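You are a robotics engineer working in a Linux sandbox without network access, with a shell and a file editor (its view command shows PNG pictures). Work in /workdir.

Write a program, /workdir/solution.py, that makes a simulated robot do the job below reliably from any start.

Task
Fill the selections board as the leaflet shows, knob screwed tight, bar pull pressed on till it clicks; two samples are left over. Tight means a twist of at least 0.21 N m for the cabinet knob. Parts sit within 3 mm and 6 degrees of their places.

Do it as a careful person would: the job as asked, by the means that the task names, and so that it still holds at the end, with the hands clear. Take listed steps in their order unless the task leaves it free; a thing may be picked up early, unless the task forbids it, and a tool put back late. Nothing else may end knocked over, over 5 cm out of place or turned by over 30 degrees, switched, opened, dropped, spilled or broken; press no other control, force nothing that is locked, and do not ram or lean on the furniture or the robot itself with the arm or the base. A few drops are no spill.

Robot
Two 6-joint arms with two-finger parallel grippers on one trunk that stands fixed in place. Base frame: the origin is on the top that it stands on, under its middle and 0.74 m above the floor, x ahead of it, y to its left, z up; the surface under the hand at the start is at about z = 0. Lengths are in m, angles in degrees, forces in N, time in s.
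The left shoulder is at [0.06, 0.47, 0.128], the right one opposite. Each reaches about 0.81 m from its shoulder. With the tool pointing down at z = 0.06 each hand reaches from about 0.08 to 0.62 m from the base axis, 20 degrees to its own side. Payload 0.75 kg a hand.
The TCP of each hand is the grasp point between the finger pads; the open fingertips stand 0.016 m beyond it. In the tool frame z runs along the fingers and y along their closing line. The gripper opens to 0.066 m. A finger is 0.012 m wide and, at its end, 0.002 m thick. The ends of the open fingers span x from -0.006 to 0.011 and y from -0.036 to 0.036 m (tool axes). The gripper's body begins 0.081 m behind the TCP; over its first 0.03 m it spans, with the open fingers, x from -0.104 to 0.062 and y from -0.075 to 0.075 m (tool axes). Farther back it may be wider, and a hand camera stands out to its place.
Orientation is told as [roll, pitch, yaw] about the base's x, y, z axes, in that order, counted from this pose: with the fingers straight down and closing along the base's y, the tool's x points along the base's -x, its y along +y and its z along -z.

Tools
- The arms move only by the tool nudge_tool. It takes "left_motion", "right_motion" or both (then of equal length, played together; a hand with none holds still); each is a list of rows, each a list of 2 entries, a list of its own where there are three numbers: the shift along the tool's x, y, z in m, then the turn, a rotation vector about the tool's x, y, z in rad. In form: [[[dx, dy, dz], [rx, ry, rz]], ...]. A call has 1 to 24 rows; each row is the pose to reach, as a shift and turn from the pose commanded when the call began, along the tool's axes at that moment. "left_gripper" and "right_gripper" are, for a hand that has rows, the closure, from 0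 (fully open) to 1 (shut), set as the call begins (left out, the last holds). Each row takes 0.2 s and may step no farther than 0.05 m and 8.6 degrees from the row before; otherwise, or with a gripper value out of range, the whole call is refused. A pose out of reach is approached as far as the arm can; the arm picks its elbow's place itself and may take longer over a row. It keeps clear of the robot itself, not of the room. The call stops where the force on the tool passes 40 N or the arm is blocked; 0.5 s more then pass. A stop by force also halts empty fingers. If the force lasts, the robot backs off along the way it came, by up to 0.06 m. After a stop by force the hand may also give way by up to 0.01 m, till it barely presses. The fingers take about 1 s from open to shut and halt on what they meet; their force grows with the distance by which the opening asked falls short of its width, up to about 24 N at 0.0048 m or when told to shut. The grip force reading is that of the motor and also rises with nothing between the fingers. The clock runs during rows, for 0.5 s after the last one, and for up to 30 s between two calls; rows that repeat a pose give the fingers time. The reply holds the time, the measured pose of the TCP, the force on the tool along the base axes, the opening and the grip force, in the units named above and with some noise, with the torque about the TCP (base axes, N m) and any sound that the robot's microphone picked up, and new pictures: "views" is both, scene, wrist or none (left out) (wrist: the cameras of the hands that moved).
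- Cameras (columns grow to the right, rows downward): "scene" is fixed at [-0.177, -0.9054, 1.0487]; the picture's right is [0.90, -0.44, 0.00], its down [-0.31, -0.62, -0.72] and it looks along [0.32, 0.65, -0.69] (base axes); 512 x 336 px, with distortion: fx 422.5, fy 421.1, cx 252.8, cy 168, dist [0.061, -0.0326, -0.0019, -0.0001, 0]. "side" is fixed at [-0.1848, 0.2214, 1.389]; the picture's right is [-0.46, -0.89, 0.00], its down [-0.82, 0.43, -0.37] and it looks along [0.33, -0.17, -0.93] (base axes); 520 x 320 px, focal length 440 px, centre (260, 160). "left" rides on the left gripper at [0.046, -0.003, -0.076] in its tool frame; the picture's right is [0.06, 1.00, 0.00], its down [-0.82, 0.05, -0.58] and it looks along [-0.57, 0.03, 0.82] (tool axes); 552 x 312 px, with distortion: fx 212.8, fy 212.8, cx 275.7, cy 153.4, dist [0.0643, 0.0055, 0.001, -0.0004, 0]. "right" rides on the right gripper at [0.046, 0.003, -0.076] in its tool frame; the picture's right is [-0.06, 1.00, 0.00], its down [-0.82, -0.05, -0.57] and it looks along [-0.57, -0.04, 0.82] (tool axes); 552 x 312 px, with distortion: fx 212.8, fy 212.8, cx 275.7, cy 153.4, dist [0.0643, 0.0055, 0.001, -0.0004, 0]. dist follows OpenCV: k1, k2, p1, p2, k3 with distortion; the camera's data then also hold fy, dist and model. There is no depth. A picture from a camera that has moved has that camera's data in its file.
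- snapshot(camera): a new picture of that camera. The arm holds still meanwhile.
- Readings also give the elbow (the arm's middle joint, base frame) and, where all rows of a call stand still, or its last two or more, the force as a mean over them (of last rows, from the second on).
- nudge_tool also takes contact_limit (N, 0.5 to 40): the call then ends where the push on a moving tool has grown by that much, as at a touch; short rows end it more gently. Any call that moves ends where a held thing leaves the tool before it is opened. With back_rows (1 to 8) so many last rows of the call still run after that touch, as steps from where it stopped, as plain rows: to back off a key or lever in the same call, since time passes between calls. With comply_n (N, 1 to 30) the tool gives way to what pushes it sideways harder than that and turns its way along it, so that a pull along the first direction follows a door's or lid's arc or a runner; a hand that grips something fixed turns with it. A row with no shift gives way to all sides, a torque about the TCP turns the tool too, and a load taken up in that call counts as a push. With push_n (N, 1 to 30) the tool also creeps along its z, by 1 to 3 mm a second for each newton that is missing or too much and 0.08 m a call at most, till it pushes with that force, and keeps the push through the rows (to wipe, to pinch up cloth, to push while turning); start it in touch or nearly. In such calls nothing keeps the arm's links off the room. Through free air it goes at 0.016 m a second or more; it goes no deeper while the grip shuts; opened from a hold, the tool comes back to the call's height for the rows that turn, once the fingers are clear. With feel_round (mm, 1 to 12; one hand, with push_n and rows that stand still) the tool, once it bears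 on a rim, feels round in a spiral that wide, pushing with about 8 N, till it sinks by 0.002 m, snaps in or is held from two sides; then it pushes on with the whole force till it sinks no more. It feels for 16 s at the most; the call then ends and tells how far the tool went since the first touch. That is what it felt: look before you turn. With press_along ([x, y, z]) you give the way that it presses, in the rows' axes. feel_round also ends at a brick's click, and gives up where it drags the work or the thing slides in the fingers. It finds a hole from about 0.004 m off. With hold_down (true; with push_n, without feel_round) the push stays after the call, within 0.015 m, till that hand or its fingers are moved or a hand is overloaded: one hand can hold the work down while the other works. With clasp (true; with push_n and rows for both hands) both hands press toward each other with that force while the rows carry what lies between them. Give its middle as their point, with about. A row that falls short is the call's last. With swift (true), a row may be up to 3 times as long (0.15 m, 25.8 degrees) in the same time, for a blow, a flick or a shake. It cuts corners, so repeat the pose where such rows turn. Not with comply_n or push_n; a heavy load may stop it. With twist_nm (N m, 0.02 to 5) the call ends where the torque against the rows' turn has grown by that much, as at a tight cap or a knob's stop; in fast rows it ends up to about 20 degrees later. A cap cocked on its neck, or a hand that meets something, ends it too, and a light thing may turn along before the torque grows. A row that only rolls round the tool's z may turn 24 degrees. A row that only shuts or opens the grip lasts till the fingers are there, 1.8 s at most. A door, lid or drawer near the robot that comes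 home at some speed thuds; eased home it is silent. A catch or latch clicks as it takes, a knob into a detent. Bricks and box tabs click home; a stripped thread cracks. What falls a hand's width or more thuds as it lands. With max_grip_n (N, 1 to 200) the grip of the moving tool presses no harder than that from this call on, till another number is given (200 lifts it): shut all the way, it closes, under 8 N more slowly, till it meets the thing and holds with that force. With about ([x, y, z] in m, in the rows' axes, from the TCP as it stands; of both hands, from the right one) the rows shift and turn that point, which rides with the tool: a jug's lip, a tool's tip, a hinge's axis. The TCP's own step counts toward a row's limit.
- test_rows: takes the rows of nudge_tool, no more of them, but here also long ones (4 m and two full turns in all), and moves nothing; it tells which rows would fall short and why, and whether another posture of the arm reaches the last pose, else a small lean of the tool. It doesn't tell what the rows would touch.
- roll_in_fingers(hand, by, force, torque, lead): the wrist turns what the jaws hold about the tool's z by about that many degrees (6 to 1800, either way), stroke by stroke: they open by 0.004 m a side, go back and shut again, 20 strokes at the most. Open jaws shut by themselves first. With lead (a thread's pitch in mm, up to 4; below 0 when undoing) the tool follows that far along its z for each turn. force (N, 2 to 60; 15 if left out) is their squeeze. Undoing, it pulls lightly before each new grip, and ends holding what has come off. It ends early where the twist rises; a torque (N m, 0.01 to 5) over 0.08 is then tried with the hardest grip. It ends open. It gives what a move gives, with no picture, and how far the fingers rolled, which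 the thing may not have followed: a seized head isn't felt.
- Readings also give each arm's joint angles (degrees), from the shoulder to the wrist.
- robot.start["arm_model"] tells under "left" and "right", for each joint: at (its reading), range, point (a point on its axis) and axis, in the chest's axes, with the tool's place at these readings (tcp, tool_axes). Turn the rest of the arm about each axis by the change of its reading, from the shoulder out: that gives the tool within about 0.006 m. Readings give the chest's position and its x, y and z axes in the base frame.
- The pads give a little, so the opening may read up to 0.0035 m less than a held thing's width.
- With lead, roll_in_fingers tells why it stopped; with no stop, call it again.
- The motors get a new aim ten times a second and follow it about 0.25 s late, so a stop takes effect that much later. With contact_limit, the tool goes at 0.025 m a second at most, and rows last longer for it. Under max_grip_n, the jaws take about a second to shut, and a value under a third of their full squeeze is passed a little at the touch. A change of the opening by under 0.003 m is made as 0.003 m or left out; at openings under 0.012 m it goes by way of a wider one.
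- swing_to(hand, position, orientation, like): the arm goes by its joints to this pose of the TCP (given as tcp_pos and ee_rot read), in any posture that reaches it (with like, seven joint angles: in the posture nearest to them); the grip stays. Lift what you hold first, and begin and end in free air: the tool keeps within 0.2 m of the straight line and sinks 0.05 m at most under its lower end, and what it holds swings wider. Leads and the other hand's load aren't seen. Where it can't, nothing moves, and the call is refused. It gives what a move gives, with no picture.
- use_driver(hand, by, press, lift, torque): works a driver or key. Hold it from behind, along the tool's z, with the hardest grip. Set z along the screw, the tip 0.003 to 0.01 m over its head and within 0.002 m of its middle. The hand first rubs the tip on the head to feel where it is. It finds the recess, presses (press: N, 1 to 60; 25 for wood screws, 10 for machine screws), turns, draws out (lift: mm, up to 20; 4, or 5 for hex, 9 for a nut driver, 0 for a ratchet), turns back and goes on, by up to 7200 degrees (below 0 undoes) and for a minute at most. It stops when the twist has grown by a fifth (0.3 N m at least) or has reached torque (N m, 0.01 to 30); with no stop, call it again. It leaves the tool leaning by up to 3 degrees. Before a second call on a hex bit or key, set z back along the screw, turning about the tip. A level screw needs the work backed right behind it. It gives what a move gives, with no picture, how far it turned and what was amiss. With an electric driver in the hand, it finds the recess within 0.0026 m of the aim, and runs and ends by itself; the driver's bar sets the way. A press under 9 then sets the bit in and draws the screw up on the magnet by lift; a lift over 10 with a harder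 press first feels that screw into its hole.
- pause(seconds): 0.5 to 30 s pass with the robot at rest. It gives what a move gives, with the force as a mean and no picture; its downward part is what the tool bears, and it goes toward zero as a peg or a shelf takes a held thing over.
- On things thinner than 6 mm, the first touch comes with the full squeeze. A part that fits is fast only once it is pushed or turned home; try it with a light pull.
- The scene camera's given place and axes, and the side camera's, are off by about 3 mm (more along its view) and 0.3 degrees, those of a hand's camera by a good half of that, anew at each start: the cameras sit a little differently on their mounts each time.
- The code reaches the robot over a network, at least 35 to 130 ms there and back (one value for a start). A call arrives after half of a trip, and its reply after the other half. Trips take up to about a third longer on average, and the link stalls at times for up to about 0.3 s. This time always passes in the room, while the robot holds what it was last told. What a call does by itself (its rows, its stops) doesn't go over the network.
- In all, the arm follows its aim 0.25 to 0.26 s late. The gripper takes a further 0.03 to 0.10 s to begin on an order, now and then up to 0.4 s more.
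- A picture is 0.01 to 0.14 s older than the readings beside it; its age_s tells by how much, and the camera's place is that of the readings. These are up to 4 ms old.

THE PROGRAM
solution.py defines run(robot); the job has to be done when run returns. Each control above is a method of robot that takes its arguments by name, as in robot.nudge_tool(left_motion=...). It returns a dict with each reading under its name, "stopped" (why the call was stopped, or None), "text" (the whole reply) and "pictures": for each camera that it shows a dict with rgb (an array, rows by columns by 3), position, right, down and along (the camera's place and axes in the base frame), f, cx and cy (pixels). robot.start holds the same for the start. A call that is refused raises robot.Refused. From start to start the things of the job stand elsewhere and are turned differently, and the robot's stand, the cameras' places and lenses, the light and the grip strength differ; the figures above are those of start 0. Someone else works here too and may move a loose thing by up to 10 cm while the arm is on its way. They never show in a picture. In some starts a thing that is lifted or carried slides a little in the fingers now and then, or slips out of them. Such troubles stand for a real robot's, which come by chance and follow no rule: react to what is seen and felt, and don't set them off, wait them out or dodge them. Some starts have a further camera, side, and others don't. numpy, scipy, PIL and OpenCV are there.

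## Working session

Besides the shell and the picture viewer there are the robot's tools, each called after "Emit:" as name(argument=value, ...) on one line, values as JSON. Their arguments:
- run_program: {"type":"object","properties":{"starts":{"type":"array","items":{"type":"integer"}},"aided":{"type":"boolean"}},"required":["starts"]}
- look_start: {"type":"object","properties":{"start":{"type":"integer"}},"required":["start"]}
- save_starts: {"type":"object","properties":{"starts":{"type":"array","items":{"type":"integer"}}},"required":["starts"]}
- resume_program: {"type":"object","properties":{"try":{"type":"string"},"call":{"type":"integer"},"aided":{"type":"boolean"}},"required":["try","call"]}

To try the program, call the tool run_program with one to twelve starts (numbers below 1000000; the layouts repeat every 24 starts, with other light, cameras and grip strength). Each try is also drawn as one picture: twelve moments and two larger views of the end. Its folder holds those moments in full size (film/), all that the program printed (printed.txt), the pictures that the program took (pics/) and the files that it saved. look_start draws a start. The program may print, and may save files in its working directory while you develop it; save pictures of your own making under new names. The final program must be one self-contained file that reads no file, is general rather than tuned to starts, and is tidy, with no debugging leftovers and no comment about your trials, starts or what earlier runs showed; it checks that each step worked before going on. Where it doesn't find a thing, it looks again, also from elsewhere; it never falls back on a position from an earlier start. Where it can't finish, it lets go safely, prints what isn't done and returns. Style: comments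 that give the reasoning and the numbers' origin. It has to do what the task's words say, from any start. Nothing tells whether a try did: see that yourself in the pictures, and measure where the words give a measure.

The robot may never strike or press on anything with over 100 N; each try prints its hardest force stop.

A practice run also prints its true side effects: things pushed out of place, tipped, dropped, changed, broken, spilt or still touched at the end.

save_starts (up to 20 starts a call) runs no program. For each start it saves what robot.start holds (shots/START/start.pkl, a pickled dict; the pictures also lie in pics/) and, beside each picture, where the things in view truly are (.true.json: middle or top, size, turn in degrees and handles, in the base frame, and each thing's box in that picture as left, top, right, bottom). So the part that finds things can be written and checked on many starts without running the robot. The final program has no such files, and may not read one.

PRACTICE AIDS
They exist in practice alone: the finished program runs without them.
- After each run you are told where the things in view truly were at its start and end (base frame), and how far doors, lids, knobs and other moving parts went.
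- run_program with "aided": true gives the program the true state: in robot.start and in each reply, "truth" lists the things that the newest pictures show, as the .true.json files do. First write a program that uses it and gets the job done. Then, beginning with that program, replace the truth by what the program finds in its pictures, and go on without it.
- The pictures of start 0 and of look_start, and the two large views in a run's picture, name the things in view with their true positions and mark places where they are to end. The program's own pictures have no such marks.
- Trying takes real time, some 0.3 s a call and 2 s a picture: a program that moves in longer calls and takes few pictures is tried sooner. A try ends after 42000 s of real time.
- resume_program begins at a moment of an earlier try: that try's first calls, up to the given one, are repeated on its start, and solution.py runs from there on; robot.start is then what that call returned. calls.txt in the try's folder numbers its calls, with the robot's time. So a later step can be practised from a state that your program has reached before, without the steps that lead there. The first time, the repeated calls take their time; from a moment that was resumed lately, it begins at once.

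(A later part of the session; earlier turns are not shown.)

```bash
cd /workdir && cat src/70_job.py
```

```text
# --------------------------------------------------------------------------------------
# The job
# --------------------------------------------------------------------------------------
ORDER = [*RECESSES, "backplate", "knob", "pull"]  # as the leaflet numbers its steps
ENTRY = {"backplate": STUD_TOP, "knob": STUD_TOP, "pull": PIN_TOP}  # else a recess's rim

# Poses of the left tool, mirrored for the right one, as x, y, z in the base frame, yaw and lean.
PARK = (0.34, 0.42, 0.25, 0, 0)
FIRST_LOOKS = [(0.22, 0.10, 0.24, -25, 0), (0.20, 0.04, 0.28, -10, 0), (0.26, 0.20, 0.28, -60, 0)]
SURVEY = [(0.30, 0.42, 0.28, 60, 0), (0.44, 0.33, 0.28, 0, 15), (0.40, 0.20, 0.28, -35, 20),
          (0.36, 0.33, 0.28, 0, 5), (0.26, 0.30, 0.28, 0, 0), (0.17, 0.26, 0.28, 0, -5),
          (0.12, 0.23, 0.28, 0, -20), (0.14, 0.24, 0.28, -90, 10), (0.24, 0.24, 0.28, -165, 0)]

# Looks at the board that set the joints' errors apart: the point looked at in mm, the tool's
# yaw, lean and roll, and the camera's distance.
BOARD_LOOKS = [((-20, 40), -70, 15, 0, 0.26), ((-40, 30), -30, 5, 12, 0.22), ((-50, 60), 10, 15, 0, 0.22),
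               ((0, 80), -110, 5, -10, 0.22), ((-40, 60), -70, 25, 15, 0.19),
               ((-40, 90), -45, -5, -12, 0.19), ((20, 60), -90, 0, 10, 0.2)]

# Where to try a part, in mm along the tool's x and y, while it won't go in. The recesses leave
# 0.4 mm a side, and a part's place in the fingers is least certain along x.
OFFSETS = [(0, 0), (0, 0), (0.7, 0), (-0.7, 0), (0, 0.7), (0, -0.7), (1.4, 0), (-1.4, 0)]


def station(hand, x, y, z, yaw, lean):
    return hand.base() @ pose([x, hand.outward * y, z], tool_axes(hand.outward * yaw * DEG, lean * DEG))


def looking(hand, at, yaw, lean, roll, distance):
    """The tool's pose that has a point of the board in the picture's upper part, above the fingers."""
    axes = turn(2, hand.outward * yaw * DEG) @ turn(0, hand.outward * roll * DEG) @ tool_axes(0, lean * DEG)
    eye = apply(hand.mount(), distance * unit(np.array([[0, -0.46, 1]])))[0]
    return pose([at[0] * MM, hand.outward * at[1] * MM, BOARD_TOP] - axes @ eye, axes)


def add_sighting(hand, view, shift, angle):
    """Refine a hand's errors on a picture of the board, taken from about where it thinks."""
    mount, share = fit_fingers(view, hand.camera_read, hand.width)
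    if share > 0.6:
        hand.finger_shifts.append((mount - hand.camera_read)[:3, 3])
    camera, information, share = fit_board(view, view.pose, np.repeat([shift, angle], 3),
                                           view.pose[:3, 3] + 0.1 * view.pose[:3, 2])
    if share > 0.6:
        hand.sightings.append((view.joints, camera, information))
        hand.calibrate()
    return share > 0.6


def calibrate(hand):
    """Find the board, and from several looks at it the errors of this arm and its camera."""
    for first in FIRST_LOOKS:
        hand.forget()
        hand.move(hand.arc(station(hand, *first)))
        views = [hand.look()]
        hand.base_guess = inverse(locate_board(views[0]))
        views[0].pose = hand.base_guess @ views[0].pose
        if not add_sighting(hand, views[0], 12 * MM, 2.5 * DEG):
            continue
        for look in BOARD_LOOKS:
            goal = looking(hand, *look)
            if hand.reaches(goal) > 4 * DEG:
                hand.move(hand.arc(goal))
                views.append(hand.look())
                doubt = 3 if len(hand.sightings) < 4 else 1
                add_sighting(hand, views[-1], doubt * 2 * MM, doubt * 0.5 * DEG)
        log('calibrated', hand.side, hand.calibrate(), hand.base()[:3, 3] * 1000)  #D
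        if (hand.calibrate() < 2).sum() >= 5:  # residuals in units of their expected size
            for view in views:
                view.pose = hand.tool_at(view.joints) @ hand.mount()
            hand.table = table_colour(views)
            return
    raise Trouble(f"the {hand.side} hand's camera does not find the board")


class Job:
    def __init__(self, robot):
        self.hands = [Hand(robot, side) for side in ("left", "right")]
        self.scene = self.planner = None
        self.surveys = 0
        self.done = []

    def prepare(self):
        for hand in self.hands[::-1]:
            hand.move(hand.arc(station(hand, *PARK)))
        for hand in self.hands:
            calibrate(hand)
            hand.move(hand.arc(station(hand, *PARK)))
        self.scene = Scene(self.hands[0].base(), [hand.chain.shoulder for hand in self.hands])
        self.planner = Planner(self.scene, self.hands)
        self.survey()

    # ---- getting about ----
    def travel(self, hand, goal):
        path = self.planner.route(hand, goal)
        if path is None:
            raise Trouble(f"the {hand.side} arm finds no clear way")
        hand.move(path)

    def park(self, hand):
        if np.linalg.norm(difference(station(hand, *PARK), hand.aim)) > 0.01:
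            self.travel(hand, station(hand, *PARK))

    def make_way(self, hand):
        for other in self.hands:
            if other is not hand:
                self.park(other)

    def possible(self, hold):
        self.make_way(hold.hand)
        return self.planner.route(hold.hand, above(hold.tool), hold.tool) is not None

    def withdraw(self, hand, opening):
        """Open, and draw back along the fingers."""
        hand.open(opening)
        hand.shift(-45 * MM * hand.aim[:3, 2])
        if hand.adrift:
            hand.regain()

    # ---- looking ----
    def survey(self):
        """Look over the whole table with both hands, each time from slightly different places."""
        views = []
        vary = np.array([15 * MM, 15 * MM, 0, 20, 0]) * np.sin(self.surveys * np.array([2, 4, 0, 2, 0]))
        self.surveys += 1
        for hand in self.hands:
            self.make_way(hand)
            hand.open()
            for look in SURVEY:
                path = self.planner.route(hand, station(hand, *(look + vary)))
                if path is None: log('survey skips', hand.side, look)  #D
                if path is not None:
                    hand.move(path)
                    views.append(hand.look())
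        self.scene.read_survey(views)
        log_survey(self.scene)  #D

    def sight_loose(self, hand, part, reach):
        """Find a part anew near where it was. Returns the tool's pose at the picture."""
        view = hand.look()
        tilted = abs(part.pose[2, :3]).max() < np.cos(2 * DEG)
        found, score = fit_resting(part, [view], part.pose, reach, 3 * DEG * tilted)
        log('loose', part.name, mmd(difference(found, part.pose)), round(score, 2), fit=(part.name, found))  #D
        if score < FOUND:
            raise Trouble(f"the {part.name} is not where it was")
        part.pose = found
        return view.tool

    def sight_held(self, hand, view):
        """Measure how the part sits in the fingers. The pads leave it free only in their plane."""
        part, expected = hand.held, view.tool @ hand.first_grip
        pads = view.tool @ pose(PAD - 4 * MM * UP)
        spread = np.array([2 * MM, 0.5 * MM, 2 * MM, 0.5 * DEG, 3 * DEG, 0.7 * DEG])
        found, share = match_edges(part, [view], expected, pads, spread)
        # Colour finds a part that has slid, but shadows mislead it, so it has to be clearly better.
        slid, _ = match_colour(part, [view], expected, pads, spread * [1.5, 1, 1.5, 0, 1.5, 0])
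        slid, slid_share = match_edges(part, [view], slid, pads, spread)
        hand.grip = inverse(view.tool) @ (slid if slid_share > share + 0.1 else found)
        log('  held', mmd(difference(hand.grip, hand.first_grip)), round(share, 2), round(slid_share, 2), fit=(part.name, view.tool @ hand.grip))  #D
        if slid_share > share + 0.1:
            hand.first_grip = hand.grip

    def sight_board(self, view, part, at, fresh):
        """Measure the board's pose near a part's seat, past that part at its pose at.

        The board is loose, and an arm's errors differ from place to place."""
        board = self.scene.board
        if fresh:
            board = flat_pose(*board[:2, 3], 0, yaw_of(board))
        blockers = self.scene.seated() + [(part.body, inverse(board) @ at)]
        for doubt in (4, 12) if fresh else (1, 4, 12):
            spread = np.array([doubt * MM, doubt * MM, 0.7 * MM, 0.15 * DEG, 0.15 * DEG, doubt / 4 * DEG])
            camera, _, share = fit_board(view, inverse(board) @ view.pose, spread,
                                         self.scene.seat(part)[:3, 3], blockers)
            log('  board', doubt, mmd(difference(view.pose @ inverse(camera) @ self.scene.seat(part), self.scene.seat(part))), round(share, 2))  #D
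            if share > 0.5:
                self.scene.board = view.pose @ inverse(camera)
                return
        raise Trouble("the board does not show as expected")

    def sight_seated(self, hand, part, height=0.0):
        """How a part that should be this high over its seat is off it, or None if it is not there."""
        view = hand.look()
        seat = shifted(self.scene.seat(part), height * UP)
        self.sight_board(view, part, self.scene.board @ seat, True)
        expected = self.scene.board @ seat
        sunk = BOARD_TOP - RECESS_FLOOR if part.name in RECESSES else 1 * MM
        spread = np.array([0.7 * MM, 0.7 * MM, 3 * MM, 3 * DEG, 3 * DEG, DEG * (part.period > 0)])
        found, share = match_edges(part, [view], expected, expected, spread, sunk)
        miss = difference(inverse(self.scene.board) @ found, self.scene.seat(part))
        log('seated', part.name, mmd(miss), round(share, 2), round(colour_scores(part, [view], found, found[None])[0], 2), truth(part.name), fit=(part.name, found))  #D
        return miss if share > 0.5 else None

    # ---- handling ----
    def take(self, part, hold):
        hand, grasp = hold.hand, hold.grasp
        part.pose = hold.pose
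        hand.open(hold.opening)
        self.travel(hand, above(hold.tool))
        # First with the fingertips 6 mm over the part, which somebody may have moved meanwhile.
        hover = (apply(part.pose, part.body.corners)[:, 2].max() + 6 * MM
                 - apply(hold.tool, finger_points(hold.opening))[:, 2].min())
        descent = Descent(hand)
        descent.rehearse(above(hold.tool, hover), 0, 1)
        self.sight_loose(hand, part, 7 * MM)
        for _ in range(3):
            descent.rehearse(part.pose @ grasp.tool, MM, 3)
            tool = self.sight_loose(hand, part, 1.5 * MM)
            miss = difference(inverse(tool) @ part.pose, inverse(grasp.tool))
            if np.linalg.norm(miss[:3]) < 1.7 * MM:
                break
        log('take', part.name, hand.side, mmd(miss), descent.count)  #D
        if np.linalg.norm(miss[:3]) > 4 * MM:
            raise Trouble(f"the fingers do not get down round the {part.name}")
        hand.shut()
        if not -4 * MM < hand.width - part.width < 1.5 * MM:
            raise Trouble(f"the fingers have not got hold of the {part.name}")
        # Shutting has centred and squared the part between the pads.
        hand.grip = hand.first_grip = moved(inverse(grasp.tool), miss * [1, 0, 1, 0, 1, 0])
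        hand.held, hand.source = part, hold
        hand.source.pose = part.pose
        hand.shift(40 * MM * UP)

    def put(self, hold):
        """Set the held part down on the table."""
        hand, part = hold.hand, hold.hand.held
        goal = hold.pose @ inverse(hand.grip)
        self.travel(hand, above(goal))
        descent = Descent(hand)
        descent.rehearse(above(goal, 10 * MM), MM, 3)
        descent.to(above(goal, -3 * MM))  # far from the board, heights are known to about 3 mm
        part.pose = hold.pose
        log('put', part.name, mmd(difference(hand.tool @ hand.grip, hold.pose)))  #D
        self.withdraw(hand, hold.opening)

    def set_in(self, hold):
        """Bring the held part into its recess, or onto its stud or pins, and let it go."""
        hand, part, scene = hold.hand, hold.hand.held, self.scene
        seat = pose(scene.seat(part)[:3, 3], (inverse(scene.board) @ hold.pose)[:3, :3])
        entry = ENTRY.get(part.name, BOARD_TOP) - seat[2, 3]

        def goal(height, offset=(0, 0)):
            return scene.board @ above(seat, height) @ inverse(hand.grip) @ pose([*offset, 0])

        def height():
            return (inverse(scene.board) @ hand.tool @ hand.grip)[2, 3] - seat[2, 3]

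        def measure(fresh):
            view = hand.look()
            self.sight_held(hand, view)
            self.sight_board(view, part, view.tool @ hand.grip, fresh)
            return view.tool

        self.travel(hand, goal(entry + 25 * MM))
        measure(True)
        descent = Descent(hand)
        for offset in np.array(OFFSETS) * MM:
            # Rehearse to 3 mm over the entry until the part arrives true, then go on down.
            for _ in range(4):
                descent.to(goal(entry + 3 * MM, offset))
                tool = measure(False)
                descent.learn(tool)
                miss = difference(tool @ hand.grip, goal(entry + 3 * MM, offset) @ hand.grip)
                log(' hover', mmd(miss))  #D
                if (np.hypot(*miss[:2]) < 0.5 * MM and abs(miss[2]) < MM
                        and (abs(miss[5]) < 0.3 * DEG or not part.period)):
                    break
            descent.to(goal(entry - 2 * MM, offset))
            if part.name == "knob":  # it finds the stud as it turns
                for _ in range(3):
                    hand.adrift |= bool(hand.roll(FIRST_TURN / 3, 0.6 * MM))
            else:
                hand.shift(-7 * MM * UP, 1.5 * MM)
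            log('pushed', part.name, round((height() - entry) * 1000, 1), hand.force, hand.heard)  #D
            if height() < entry - 3.3 * MM:
                if part.name == "backplate":  # its stud is long, and the fingers end at the door's face
                    hand.shift((2 * MM - height()) * UP, 3 * MM)
                part.pose = scene.board @ above(seat, max(height(), 0))
                self.withdraw(hand, hold.opening)
                return
            if part.name == "knob":  # back first, in case the thread has caught after all
                hand.wind_to(hand.wound(goal(entry)))
        raise Trouble(f"the {part.name} does not go into its place")

    def bring(self, part):
        """Take a part to its seat, by way of the table where it needs a new grip."""
        for _ in range(4):
            if part.pose is None:
                raise Trouble(f"the {part.name} is not to be seen")
            taking, giving, final = self.planner.next_move(part, self.possible)
            log('plan', part.name, taking.hand.side, round(taking.cost, 1), 'lean', lean_of(taking.tool), lean_of(giving.tool), 'open', mmd([taking.opening, giving.opening]), final, taking.hand.joints_for(np.array([taking.tool, giving.tool])).ravel() // DEG)  #D
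            self.take(part, taking)
            if final:
                self.sight_held(taking.hand, taking.hand.look())
                taking.hand.heard = ""
                self.set_in(giving)
                height = (inverse(self.scene.board) @ part.pose - self.scene.seat(part))[2, 3]
                if self.sight_seated(taking.hand, part, height * (part.name == "knob")) is None:
                    raise Trouble(f"the {part.name} has not stayed in its place")
                part.seated = True
                return
            self.put(giving)
        raise Trouble(f"the {part.name} is no nearer to its place")

    # ---- making fast ----
    def hover_over(self, part, hold, height):
        """Bring a hand to this height over a seated part. Returns its goal there and its descent."""
        hand = hold.hand
        on_board = inverse(self.scene.board) @ hold.tool
        self.make_way(hand)
        hand.open(hold.opening)
        self.travel(hand, above(hold.tool, height + 20 * MM))
        self.sight_board(hand.look(), part, self.scene.board @ self.scene.seat(part), True)
        goal, descent = self.scene.board @ on_board, Descent(hand)
        descent.rehearse(above(goal, height), 0.7 * MM)
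        return goal, descent

    def press(self, part, most):
        """Press on a seated part's middle with the shut fingers, till it snaps or with most newtons."""
        # The fingertips lie across the pull's bar, so that they cannot slip off it.
        hold = self.planner.best_at_seat(part, [Grasp([0, 0, part.height / MM], tool_axes(90 * DEG))])
        hand, hold.opening = hold.hand, 0.0
        goal, descent = self.hover_over(part, hold, 14 * MM)
        descent.to(above(goal, 4 * MM))
        hand.heard, start = "", hand.aim
        for _ in range(20):  # the arm yields about 1 mm for each newton
            stopped = hand.play(hand.line(above(hand.aim, -2.5 * MM), 1.5 * MM))
            log(' press', mmd(difference(hand.tool, goal)), hand.force, hand.heard)  #D
            hand.adrift |= bool(stopped)
            if stopped or "snap" in hand.heard or hand.force[2] > most:
                break
        hand.move(hand.line(above(start), 10 * MM))
        if hand.adrift:
            hand.regain()
        hand.open()
        return hand

    def last_turn(self, hand):
        """Turn the knob on in small steps with a firm grip. Tells whether it came up tight."""
        hand.shut()
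        twists = []
        for _ in range(30):
            hand.adrift |= bool(hand.roll(DEG))
            twists.append(hand.twist)
            # The wrist's friction adds 0.06 N m to the reading, so 0.38 is well over the 0.21
            # asked for. A weak grip slips before that, and then the reading levels off.
            if twists[-1] > 0.38 or len(twists) > 7 and min(twists[-5:]) > 0.31:
                log(' twists', np.array(twists))  #D
                return True
        log(' twists', np.array(twists))  #D
        return False

    def screw_tight(self, knob):
        hold = self.planner.best_at_seat(knob, grasps(knob))
        hand = hold.hand
        goal, descent = self.hover_over(knob, hold, 28 * MM)
        descent.rehearse(above(goal, 2.5 * MM), 0.7 * MM)  # it has about 5 mm to go
        for _ in range(16):
            # A light grip slips rather than wrench the thread where the knob comes up at speed.
            hand.shut(10)
            if abs(hand.width - knob.width) > 4 * MM:
                raise Trouble("the fingers have not got hold of the knob")
            half = (150 * DEG - hand.wound(hand.aim)) / 2
            stiff = any(hand.roll(half, twist_nm=0.12) for _ in range(2))
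            log(' stroke', stiff, hand.twist, hand.width, mmd(difference(hand.tool, goal))[:3], truth('knob'))  #D
            hand.adrift |= stiff
            hand.open(knob.width + 12 * MM)
            if stiff:
                hand.wind_to(min(hand.wound(hand.aim), 90 * DEG))
                tight = self.last_turn(hand)
                hand.open(knob.width + 12 * MM)
                if tight:
                    hand.wind_to(hand.wound(goal))
                    self.withdraw(hand, hold.opening)
                    return hand
            hand.wind_to(-150 * DEG)
        raise Trouble("the knob turns without coming tight")

    def make_fast(self, part):
        if part.name == "knob":
            self.sight_seated(self.screw_tight(part), part)
        elif part.name == "pull" and not any("snap" in hand.heard for hand in self.hands):
            hand = self.press(part, 34)  # a push fit takes up to 25 N, and friction adds to the reading
            self.sight_seated(hand, part)
            if "snap" not in hand.heard:
                raise Trouble("the pull has not clicked")

    # ---- the whole ----
    def let_go(self):
        """Put back whatever is held, and bring both hands clear."""
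        for hand in self.hands:
            if hand.held:
                hand.regain()
                self.put(hand.source)
            elif hand.aim[2, 3] < 0.1 or hand.adrift:
                hand.open(hand.width + 12 * MM)
                hand.regain()
                hand.move(hand.line(highest(hand, hand.aim, 70 * MM), 10 * MM))
        for hand in self.hands:
            self.park(hand)

    def fit(self, part):
        for attempt in range(5):
            try:
                if attempt:
                    self.let_go()
                    self.survey()
                if not part.seated:
                    self.bring(part)
                self.make_fast(part)
                self.done.append(part.name)
                return
            except Trouble as trouble:
                log('TROUBLE', trouble, truth(part.name))  #D
                print(f"{part.name}: {trouble}")
        raise Trouble(f"the {part.name} could not be fitted, and the later steps have to wait for it")


def run(robot):
    job = Job(robot)
    try:
        job.prepare()
        for name in ORDER:
            job.fit(job.scene.parts[name])
    except Trouble as trouble:
        print(f"Giving up: {trouble}")
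    try:
        job.let_go()
    except Trouble as trouble:
        print(f"The hands are not clear: {trouble}")
    left = [name for name in ORDER if name not in job.done]
    print("Not done: " + ", ".join(left) if left else "The board is filled.")
```

```bash
cd /workdir && cat src/60_plan.py src/48_scene.py
```

```text
# --------------------------------------------------------------------------------------
# Planning: which hand takes a part how, by way of which places, and along which path
# --------------------------------------------------------------------------------------
PAD = np.array([3.8 * MM, 0, TIP])  # midway between the fingertips, in the tool's frame
ROOMY = 40 * MM  # more room than this is not told apart
FIRST_TURN = 255 * DEG  # the wrist's turn that works the knob onto its stud before it is let go


def grid(xs, ys, zs):
    return np.stack(np.meshgrid(xs, ys, zs), axis=-1).reshape(-1, 3) * MM


def finger_points(opening):
    """Points over both fingers, which taper from their feet to a tip of 12 by 2.5 mm."""
    z = np.array([16, 13, 10, 7, 4, 0, -5, -12, -20, -30, -41, -60])
    back, front, thick = (np.interp(z, [-81, -41, 16], sizes)
                          for sizes in ([-35, -23, -2], [35, 26, 10], [42, 31, 2.5]))
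    points = np.vstack([np.c_[back + share * (front - back), outer * thick, z] for share, outer in
                        ((0, 0), (0, 1), (0.25, 1), (0.5, 1), (0.75, 1), (1, 1), (1, 0))])
    points = points * MM + [0, opening / 2, 0]
    return np.vstack([points, points * [1, -1, 1]])


# The gripper's body as the robot's description gives it, its camera, and the wrist behind it.
HOUSING = np.vstack([grid(np.linspace(-104, 62, 9), np.linspace(-75, 75, 8), [-81]),
                     grid([-104, 62], np.linspace(-75, 75, 6), [-111]),
                     grid(np.linspace(-70, 30, 4), [-75, 75], [-111]),
                     grid([32, 62], [-16, 16], [-62]),
                     grid([-70, 0, 62], [-60, 0, 60], [-140]), grid([-45, 0, 45], [-45, 0, 45], [-190])])


def clearance(tools, points, obstacles, overhang=False):
    """For each pose of the tool, how far these points of it stay from the obstacles.

    With overhang, what is lower than all the points does not count. The table is granted
    10 mm: its height is well known, and a part that is set down touches it first."""
    points = apply(tools, points)
    low, high = points.min(axis=1), points.max(axis=1)
    room = np.minimum(low[:, 2] + 10 * MM, ROOMY)
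    for body, T in obstacles:
        corners = apply(T, body.corners)
        near = ((low < corners.max(axis=0) + ROOMY) & (high > corners.min(axis=0) - ROOMY)).all(axis=1)
        if overhang:
            near &= low[:, 2] < corners[:, 2].max()
        local = apply(inverse(T), points[near])
        close = ((local > body.low - ROOMY) & (local < body.high + ROOMY)).all(axis=-1)
        distances = np.full(close.shape, ROOMY)
        distances[close] = body.distances(local[close])
        room[near] = np.minimum(room[near], distances.min(axis=1))
    return room


def shortage(have, want, least):
    """A cost that is 1 at want, grows fast below it and is endless below least."""
    return np.where(have > least, (want / np.maximum(have, least)) ** 2, np.inf)


class Grasp:
    """The tool's pose in a part's frame, what it costs, and whether it can seat the part."""

    def __init__(self, tip, axes, cost=0.0, seats=True, on_tool=PAD):
        self.tool = pose(np.array(tip) * MM - axes @ on_tool, axes)
        self.cost, self.seats = cost, seats


def grasps(part):
    leans = np.array([0, -10, 10, -20, 20, -30, 30]) * DEG
    # Leaning forward costs more: the camera then looks flatly along the table.
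    costs = (leans / np.where(leans > 0, 22 * DEG, 30 * DEG)) ** 2
    if part.name != "pull":
        # The fingertips end 3 mm above a recess's rim, and take the knob round its whole head.
        tip = {"backplate": 4, "knob": 12}.get(part.name, min(part.height / MM - 9, 10))
        yaw = 90 * DEG if part.period == 60 * DEG else 0  # a hexagon's flats face x
        axial = part.name == "knob"  # the wrist has to turn it about its own axis
        return [Grasp([0, 0, tip + 6 * abs(np.sin(lean))], tool_axes(yaw, lean), cost,
                      not (axial and lean), PAD * [not axial, 1, 1])
                for lean, cost in zip(leans, costs) if part.name != "backplate" or abs(lean) < 25 * DEG]
    # Upright, the bar is held 16 mm off its middle, so that the camera sees both of its ends.
    found = [Grasp([-16, 0, 21], tool_axes(0, lean), cost) for lean, cost in zip(leans[:3], costs)]
    lying = part.rests[1][:3, :3].T
    for yaw in (0, np.pi):
        found += [Grasp([0, -3 + 6 * abs(np.sin(lean)), 26.5], lying @ tool_axes(yaw, lean), cost, False)
                  for lean, cost in zip(leans[:5], costs)]
    # To stand it up, the fingers take a post, closing along the bar. Slanting by 36 degrees while
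    # it lies and by 54 once it stands, the gripper's body stays just clear of the table.
    slanted = lying @ tool_axes(-90 * DEG, -36 * DEG)
    return found + [Grasp([x / MM, -0.8, 8], slanted, 0.0, False, np.array([-1.3 * MM, 0, TIP]))
                    for x in (-POST, POST)]


class Hold:
    """One hand's fingers round a part that is at pose, and how far they open there."""

    def __init__(self, hand, grasp, pose, opening):
        self.hand, self.grasp, self.pose, self.opening = hand, grasp, pose, opening
        self.tool = pose @ grasp.tool


class Planner:
    RELAY = 3.0  # the cost of putting a part down and taking it up again

    def __init__(self, scene, hands):
        self.scene, self.hands = scene, hands

    def board_in_view(self, hand, tools):
        """How much of the board's pattern the camera sees ahead of the fingers; 1 is plenty."""
        local = apply(inverse(tools @ hand.mount()) @ self.scene.board, BOARD_EDGES.points[::4])
        uv = hand.lens.pixels(local)
        shown = hand.lens.clear(uv) & (uv[..., 1] < hand.lens.centre[1] + 20) & (local[..., 2] > 0)
        return (shown * (0.1 / np.maximum(local[..., 2], 0.08)) ** 2).sum(axis=1) / 30

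    def rate(self, hand, part, tools, at_seat):
        """The cost of each of these poses of the tool, and the opening that suits it."""
        risen = pose(tools[:, :3, 3] + 50 * MM * UP, tools[:, :3, :3])  # where approaches begin
        costs = shortage(np.minimum(hand.reaches(tools), hand.reaches(risen)), 10 * DEG, 3.5 * DEG)
        if at_seat and part.name == "knob":
            costs[hand.wound(tools) > 165 * DEG - FIRST_TURN] = np.inf
        openings, some = np.zeros(len(tools)), np.isfinite(costs)
        if some.any():
            tools, obstacles = tools[some], self.scene.obstacles(part)
            room = np.minimum(*(clearance(T, HOUSING, obstacles) for T in (tools, risen[some])))
            costs[some] += shortage(room, 13 * MM, 6 * MM)
            # The tool swerves by up to 5 mm as it lifts, so the fingers open wide where they can.
            widths = part.width + np.array([18, 12, 8]) * MM
            tight = np.array([shortage(clearance(tools, finger_points(width), obstacles, True), 4 * MM, MM)
                              for width in widths]) + [[0], [0.4], [1.2]]
            costs[some] += tight.min(axis=0)
            openings[some] = widths[tight.argmin(axis=0)]
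            if at_seat:
                costs[some] += 0.5 / (0.2 + self.board_in_view(hand, tools))
        return costs, openings

    def relay_poses(self, part):
        """A few roomy places, handy for one arm or for both, in every attitude."""
        places, room = self.scene.free_places(part)
        if not len(places):
            return []
        # An arm works best about 0.4 m from its shoulder.
        strain = [abs(np.linalg.norm(places - apply(hand.base(), hand.chain.shoulder[None])[0, :2], axis=1) - 0.4)
                  for hand in self.hands]
        chosen = []
        for awkward in strain + [np.maximum(*strain)]:
            merit = np.minimum(room, 70 * MM) - 0.3 * awkward
            for _ in range(2):
                chosen.append(places[merit.argmax()])
                merit[np.linalg.norm(places - chosen[-1], axis=1) < 80 * MM] -= 1
        return [flat_pose(*at, 0, yaw) @ rest for at in np.unique(chosen, axis=0) for rest in part.rests
                for yaw in np.arange(0, (part.period if rest[2, 2] > 0.5 else 2 * np.pi) or 1e-3, 30 * DEG)]

    def table_of_costs(self, part, poses, ways, seat=None):
        """Costs and openings by pose of the part, way of holding it and twin of that pose."""
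        twins = np.array(poses)[:, None] @ part.twins()
        costs, openings = np.full((2, len(poses), len(ways), twins.shape[1]), np.inf)
        for k, (hand, grasp) in enumerate(ways):
            if grasp.seats or not seat:
                rated = self.rate(hand, part, (twins @ grasp.tool).reshape(-1, 4, 4), seat)
                costs[:, k], openings[:, k] = np.reshape(rated, (2, len(poses), -1))
        return twins, costs + np.array([grasp.cost for _, grasp in ways])[:, None], openings

    def at_seat(self, part, ways):
        # At its seat a part is reckoned 2 mm high: it may drop the last bit.
        seat = shifted(self.scene.board @ self.scene.seat(part), 2 * MM * UP)
        return self.table_of_costs(part, [seat], ways, True)

    def best_at_seat(self, part, choices):
        """The best hold on a seated part with one of these grasps."""
        ways = [(hand, grasp) for hand in self.hands for grasp in choices]
        (twins,), (costs,), (openings,) = self.at_seat(part, ways)
        if np.isinf(costs.min()):
            raise Trouble(f"no hand can get at the {part.name} on the board")
        way, twin = np.unravel_index(costs.argmin(), costs.shape)
        return Hold(*ways[way], shifted(twins[twin], -2 * MM * UP), openings[way, twin])

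    def next_move(self, part, possible):
        """The holds at which to take a part and to let it go, and whether that is its seat.

        Holds that the test possible turns down are left out."""
        ways = [(hand, grasp) for hand in self.hands for grasp in grasps(part)]
        tables = [self.table_of_costs(part, [part.pose], ways), self.at_seat(part, ways)]
        relays = self.relay_poses(part)
        tables += [self.table_of_costs(part, relays, ways)] if relays else []
        twins, costs, openings = (np.concatenate(column) for column in zip(*tables))
        for _ in range(40):
            best = costs.min(axis=2)
            # What is still to pay once the part lies at each pose: 0 is its start and 1 its seat.
            onward = np.where(np.arange(len(best)) == 1, 0.0, np.inf)
            for _ in range(2 * bool(relays)):
                onward[2:] = self.RELAY + (best[2:] + (best + onward[:, None]).min(axis=0)).min(axis=1)
            total = best[0] + best + onward[:, None]
            if np.isinf(total.min()):
                break
            target, way = np.unravel_index(total.argmin(), total.shape)
            holds = []
            for k in (0, target):
                twin = costs[k, way].argmin()
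                hold = Hold(*ways[way], twins[k, twin], openings[k, way, twin])
                hold.cost = total.min()  #D
                if not possible(hold):
                    log('refused', part.name, k, way, twin)  #D
                    costs[k, way, twin] = np.inf
                    break
                holds.append(hold)
            else:
                return *holds, target == 1
        raise Trouble(f"no hand can take the {part.name} from where it is to its place")

    def route(self, hand, goal, then=None):
        """Rows from where the hand is to goal: up, across by the joints, and down.

        None if every such path is too tight, or if the controller would not follow it on to then."""
        points = np.vstack([HOUSING, finger_points(hand.width)[::2]])
        if hand.held:
            points = np.vstack([points, apply(hand.grip, hand.held.body.points[::5])])
        obstacles = self.scene.obstacles(hand.held)
        paths = []
        for height in (70 * MM, 100 * MM, 140 * MM, 200 * MM):
            a, b = (highest(hand, T, height) for T in (hand.aim, goal))
            for fold in (0, 0.5, 1):
                # The arm trails its aim, so it waits a row at each corner.
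                path = hand.line(a, 15 * MM) + hand.arc(b, a, fold) + [b] + hand.line(goal, 15 * MM, b)
                room = clearance(np.array(path), points, obstacles)
                if room.min() > min(room[0], 5 * MM) - MM:
                    danger = ((20 * MM / np.maximum(room, MM)) ** 3 - (20 * MM / ROOMY) ** 3).sum()
                    paths.append((danger + 20 * height + 2 * fold, path, room))
        for _, path, room in sorted(paths, key=lambda entry: entry[0])[:3]:
            if hand.allowed(path + ([] if then is None else [then])):
                self.last_room = room  #D
                return path
        return None


def above(tool, height=40 * MM):
    return shifted(tool, height * UP)


def highest(hand, tool, height):
    """The tool raised to this height, or as far toward it as the arm reaches."""
    poses = pose(tool[:3, 3] + np.linspace(0, max(height - tool[2, 3], 0), 12)[:, None] * UP, tool[:3, :3])
    return poses[max(np.cumprod(hand.reaches(poses) > 2 * DEG).sum() - 1, 0)]


# --------------------------------------------------------------------------------------
# The scene: where everything is. Poses are told in the frame that the board had at first.
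# --------------------------------------------------------------------------------------
BOARD_SLAB = Body(prism(rectangle(*BOARD_SIZE), BOARD_TOP), spacing=8 * MM)
DOOR = Body(prism(DOOR_RIM, DOOR_TOP), spacing=5 * MM)
STUD_AND_PINS = Body(prism(STUD + regular(6 * MM, 4), STUD_TOP),
                     *(prism(PINS + [x, 0] + regular(6 * MM, 4), PIN_TOP) for x in (-POST, POST)))

# The robot's own fixed pieces as its cameras show them: a mast, and a plate and turret per arm.
MAST = Body(prism(regular(0.105, 12), 0.04), prism(regular(0.07, 12), 0.5), spacing=10 * MM)
ARM_FOOT = Body(prism(regular(0.2, 8), 0.02), prism(regular(0.12, 12), 0.17), spacing=10 * MM)

FOUND = 1.0  # the score of fit_resting from which a part counts as seen; a good view gives 1.6


class Scene:
    def __init__(self, base, shoulders):
        self.parts = make_parts()
        self.board = pose()
        self.leaflet = None
        self.robot = [(MAST, base)] + [(ARM_FOOT, base @ pose([x, y, 0])) for x, y, _ in shoulders]
        self.inland = np.zeros(PLAN.shape[:2])  # each cell's distance from anything unknown

    def seat(self, part):
        """Where a part belongs, in the board's own frame."""
        if part.name in RECESSES:
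            return pose([*np.array(RECESSES[part.name][0]) * MM, RECESS_FLOOR])
        return pose({"backplate": [*STUD, STUD_FOOT], "knob": [*STUD, STUD_FOOT + 10 * MM],
                     "pull": [*PINS, DOOR_TOP]}[part.name])

    def seated(self):
        """The bodies that are on the board for good, with their poses in its frame."""
        return [(part.body, self.seat(part)) for part in self.parts.values() if part.seated]

    def board_bodies(self):
        return [(body, self.board @ T) for body, T in
                [(BOARD_SLAB, pose()), (DOOR, pose()), (STUD_AND_PINS, pose())] + self.seated()]

    def obstacles(self, but=None):
        loose = [(part.body, part.pose) for part in self.parts.values()
                 if part.pose is not None and not part.seated and part is not but]
        leaflet = [] if self.leaflet is None else [(LEAFLET, self.leaflet)]
        return self.robot + self.board_bodies() + loose + leaflet

    def plan_heights(self, bodies):
        """The height of the tallest of these bodies over each cell of the plan."""
        heights = np.zeros(PLAN.shape[:2], np.float32)
        pieces = [apply(T, corners) for body, T in bodies for corners in body.pieces]
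        for corners in sorted(pieces, key=lambda corners: corners[:, 2].max()):
            cells = np.round((corners[:, :2] - PLAN[0, 0])[:, ::-1] / CELL).astype(np.int32)
            cv2.fillConvexPoly(heights, cv2.convexHull(cells), float(corners[:, 2].max()))
        return heights

    def read_survey(self, views):
        """Find the leaflet and all loose parts anew in pictures that cover the table."""
        leaflet, score = locate_leaflet(views)
        if score > 0.3:
            self.leaflet = leaflet
        tall = self.robot + ([] if self.leaflet is None else [(LEAFLET, self.leaflet)])
        if self.leaflet is not None:
            for view in views:
                hide(view, LEAFLET, self.leaflet)  # it has pictures of the parts on it
        support = self.plan_heights([entry for entry in self.board_bodies() if entry[0] is not STUD_AND_PINS])
        loose = [part for part in self.parts.values() if not part.seated]
        chances = plan_maps(views, {part.colour for part in loose} | {"table"}, support + 16 * MM)
        free = self.plan_heights(tall) == 0
        taken = [apply(self.board @ T, body.middle[None])[0] for body, T in self.seated()]
        candidates = []
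        for part in loose:
            part.pose = None
            for rest in part.rests:
                for at, yaw in plan_matches(part, rest, chances[part.colour] * free, 4):
                    candidates += self.tries_at(part, views, flat_pose(*at, 0, yaw) @ rest, support)
        # The best matches go first, and two parts never share a place.
        for score, part, T in sorted(candidates, key=lambda entry: -entry[0]):
            middle = apply(T, part.body.middle[None])[0]
            if score > FOUND and part.pose is None and all(
                    np.linalg.norm(middle - other) > 14 * MM for other in taken):
                part.pose = T
                part.score = score  #D
                taken.append(middle)
        self.candidates = candidates  #D
        known = cv2.dilate(self.plan_heights(self.obstacles()), np.ones((13, 13), np.uint8)) > 0
        table = known | (cv2.blur(chances["table"], (5, 5)) > 0.35)
        self.inland = CELL * cv2.distanceTransform(np.uint8(table), cv2.DIST_L2, 5)

    def free_places(self, part):
        """Places on the table with room for a part, well away from its edges, and that room."""
        free = np.uint8(self.plan_heights(self.obstacles(part)) == 0)
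        room = np.minimum(CELL * cv2.distanceTransform(free, cv2.DIST_L2, 5), self.inland - 40 * MM)
        room = room[::8, ::8] - np.linalg.norm(part.body.corners[:, :2], axis=1).max()
        return PLAN[::8, ::8][room > 10 * MM], room[room > 10 * MM]

    def tries_at(self, part, views, T, support):
        """Fits of a part near T: level on the table, and at any height and tilt on the board."""
        middle = apply(T, part.body.middle[None])[0]
        near = np.linalg.norm(PLAN - middle[:2], axis=-1) < 15 * MM
        tries = []
        for height in np.unique(np.round(support[near], 2)):
            start = shifted(T, UP * support[near][abs(support[near] - height) < 6 * MM].max())
            chosen = best_views(views, middle + UP * height)
            found, score = fit_resting(part, chosen, start, 4 * MM, 8 * DEG if support[near].any() else 0)
            tries.append((score, part, found))
        return tries
```

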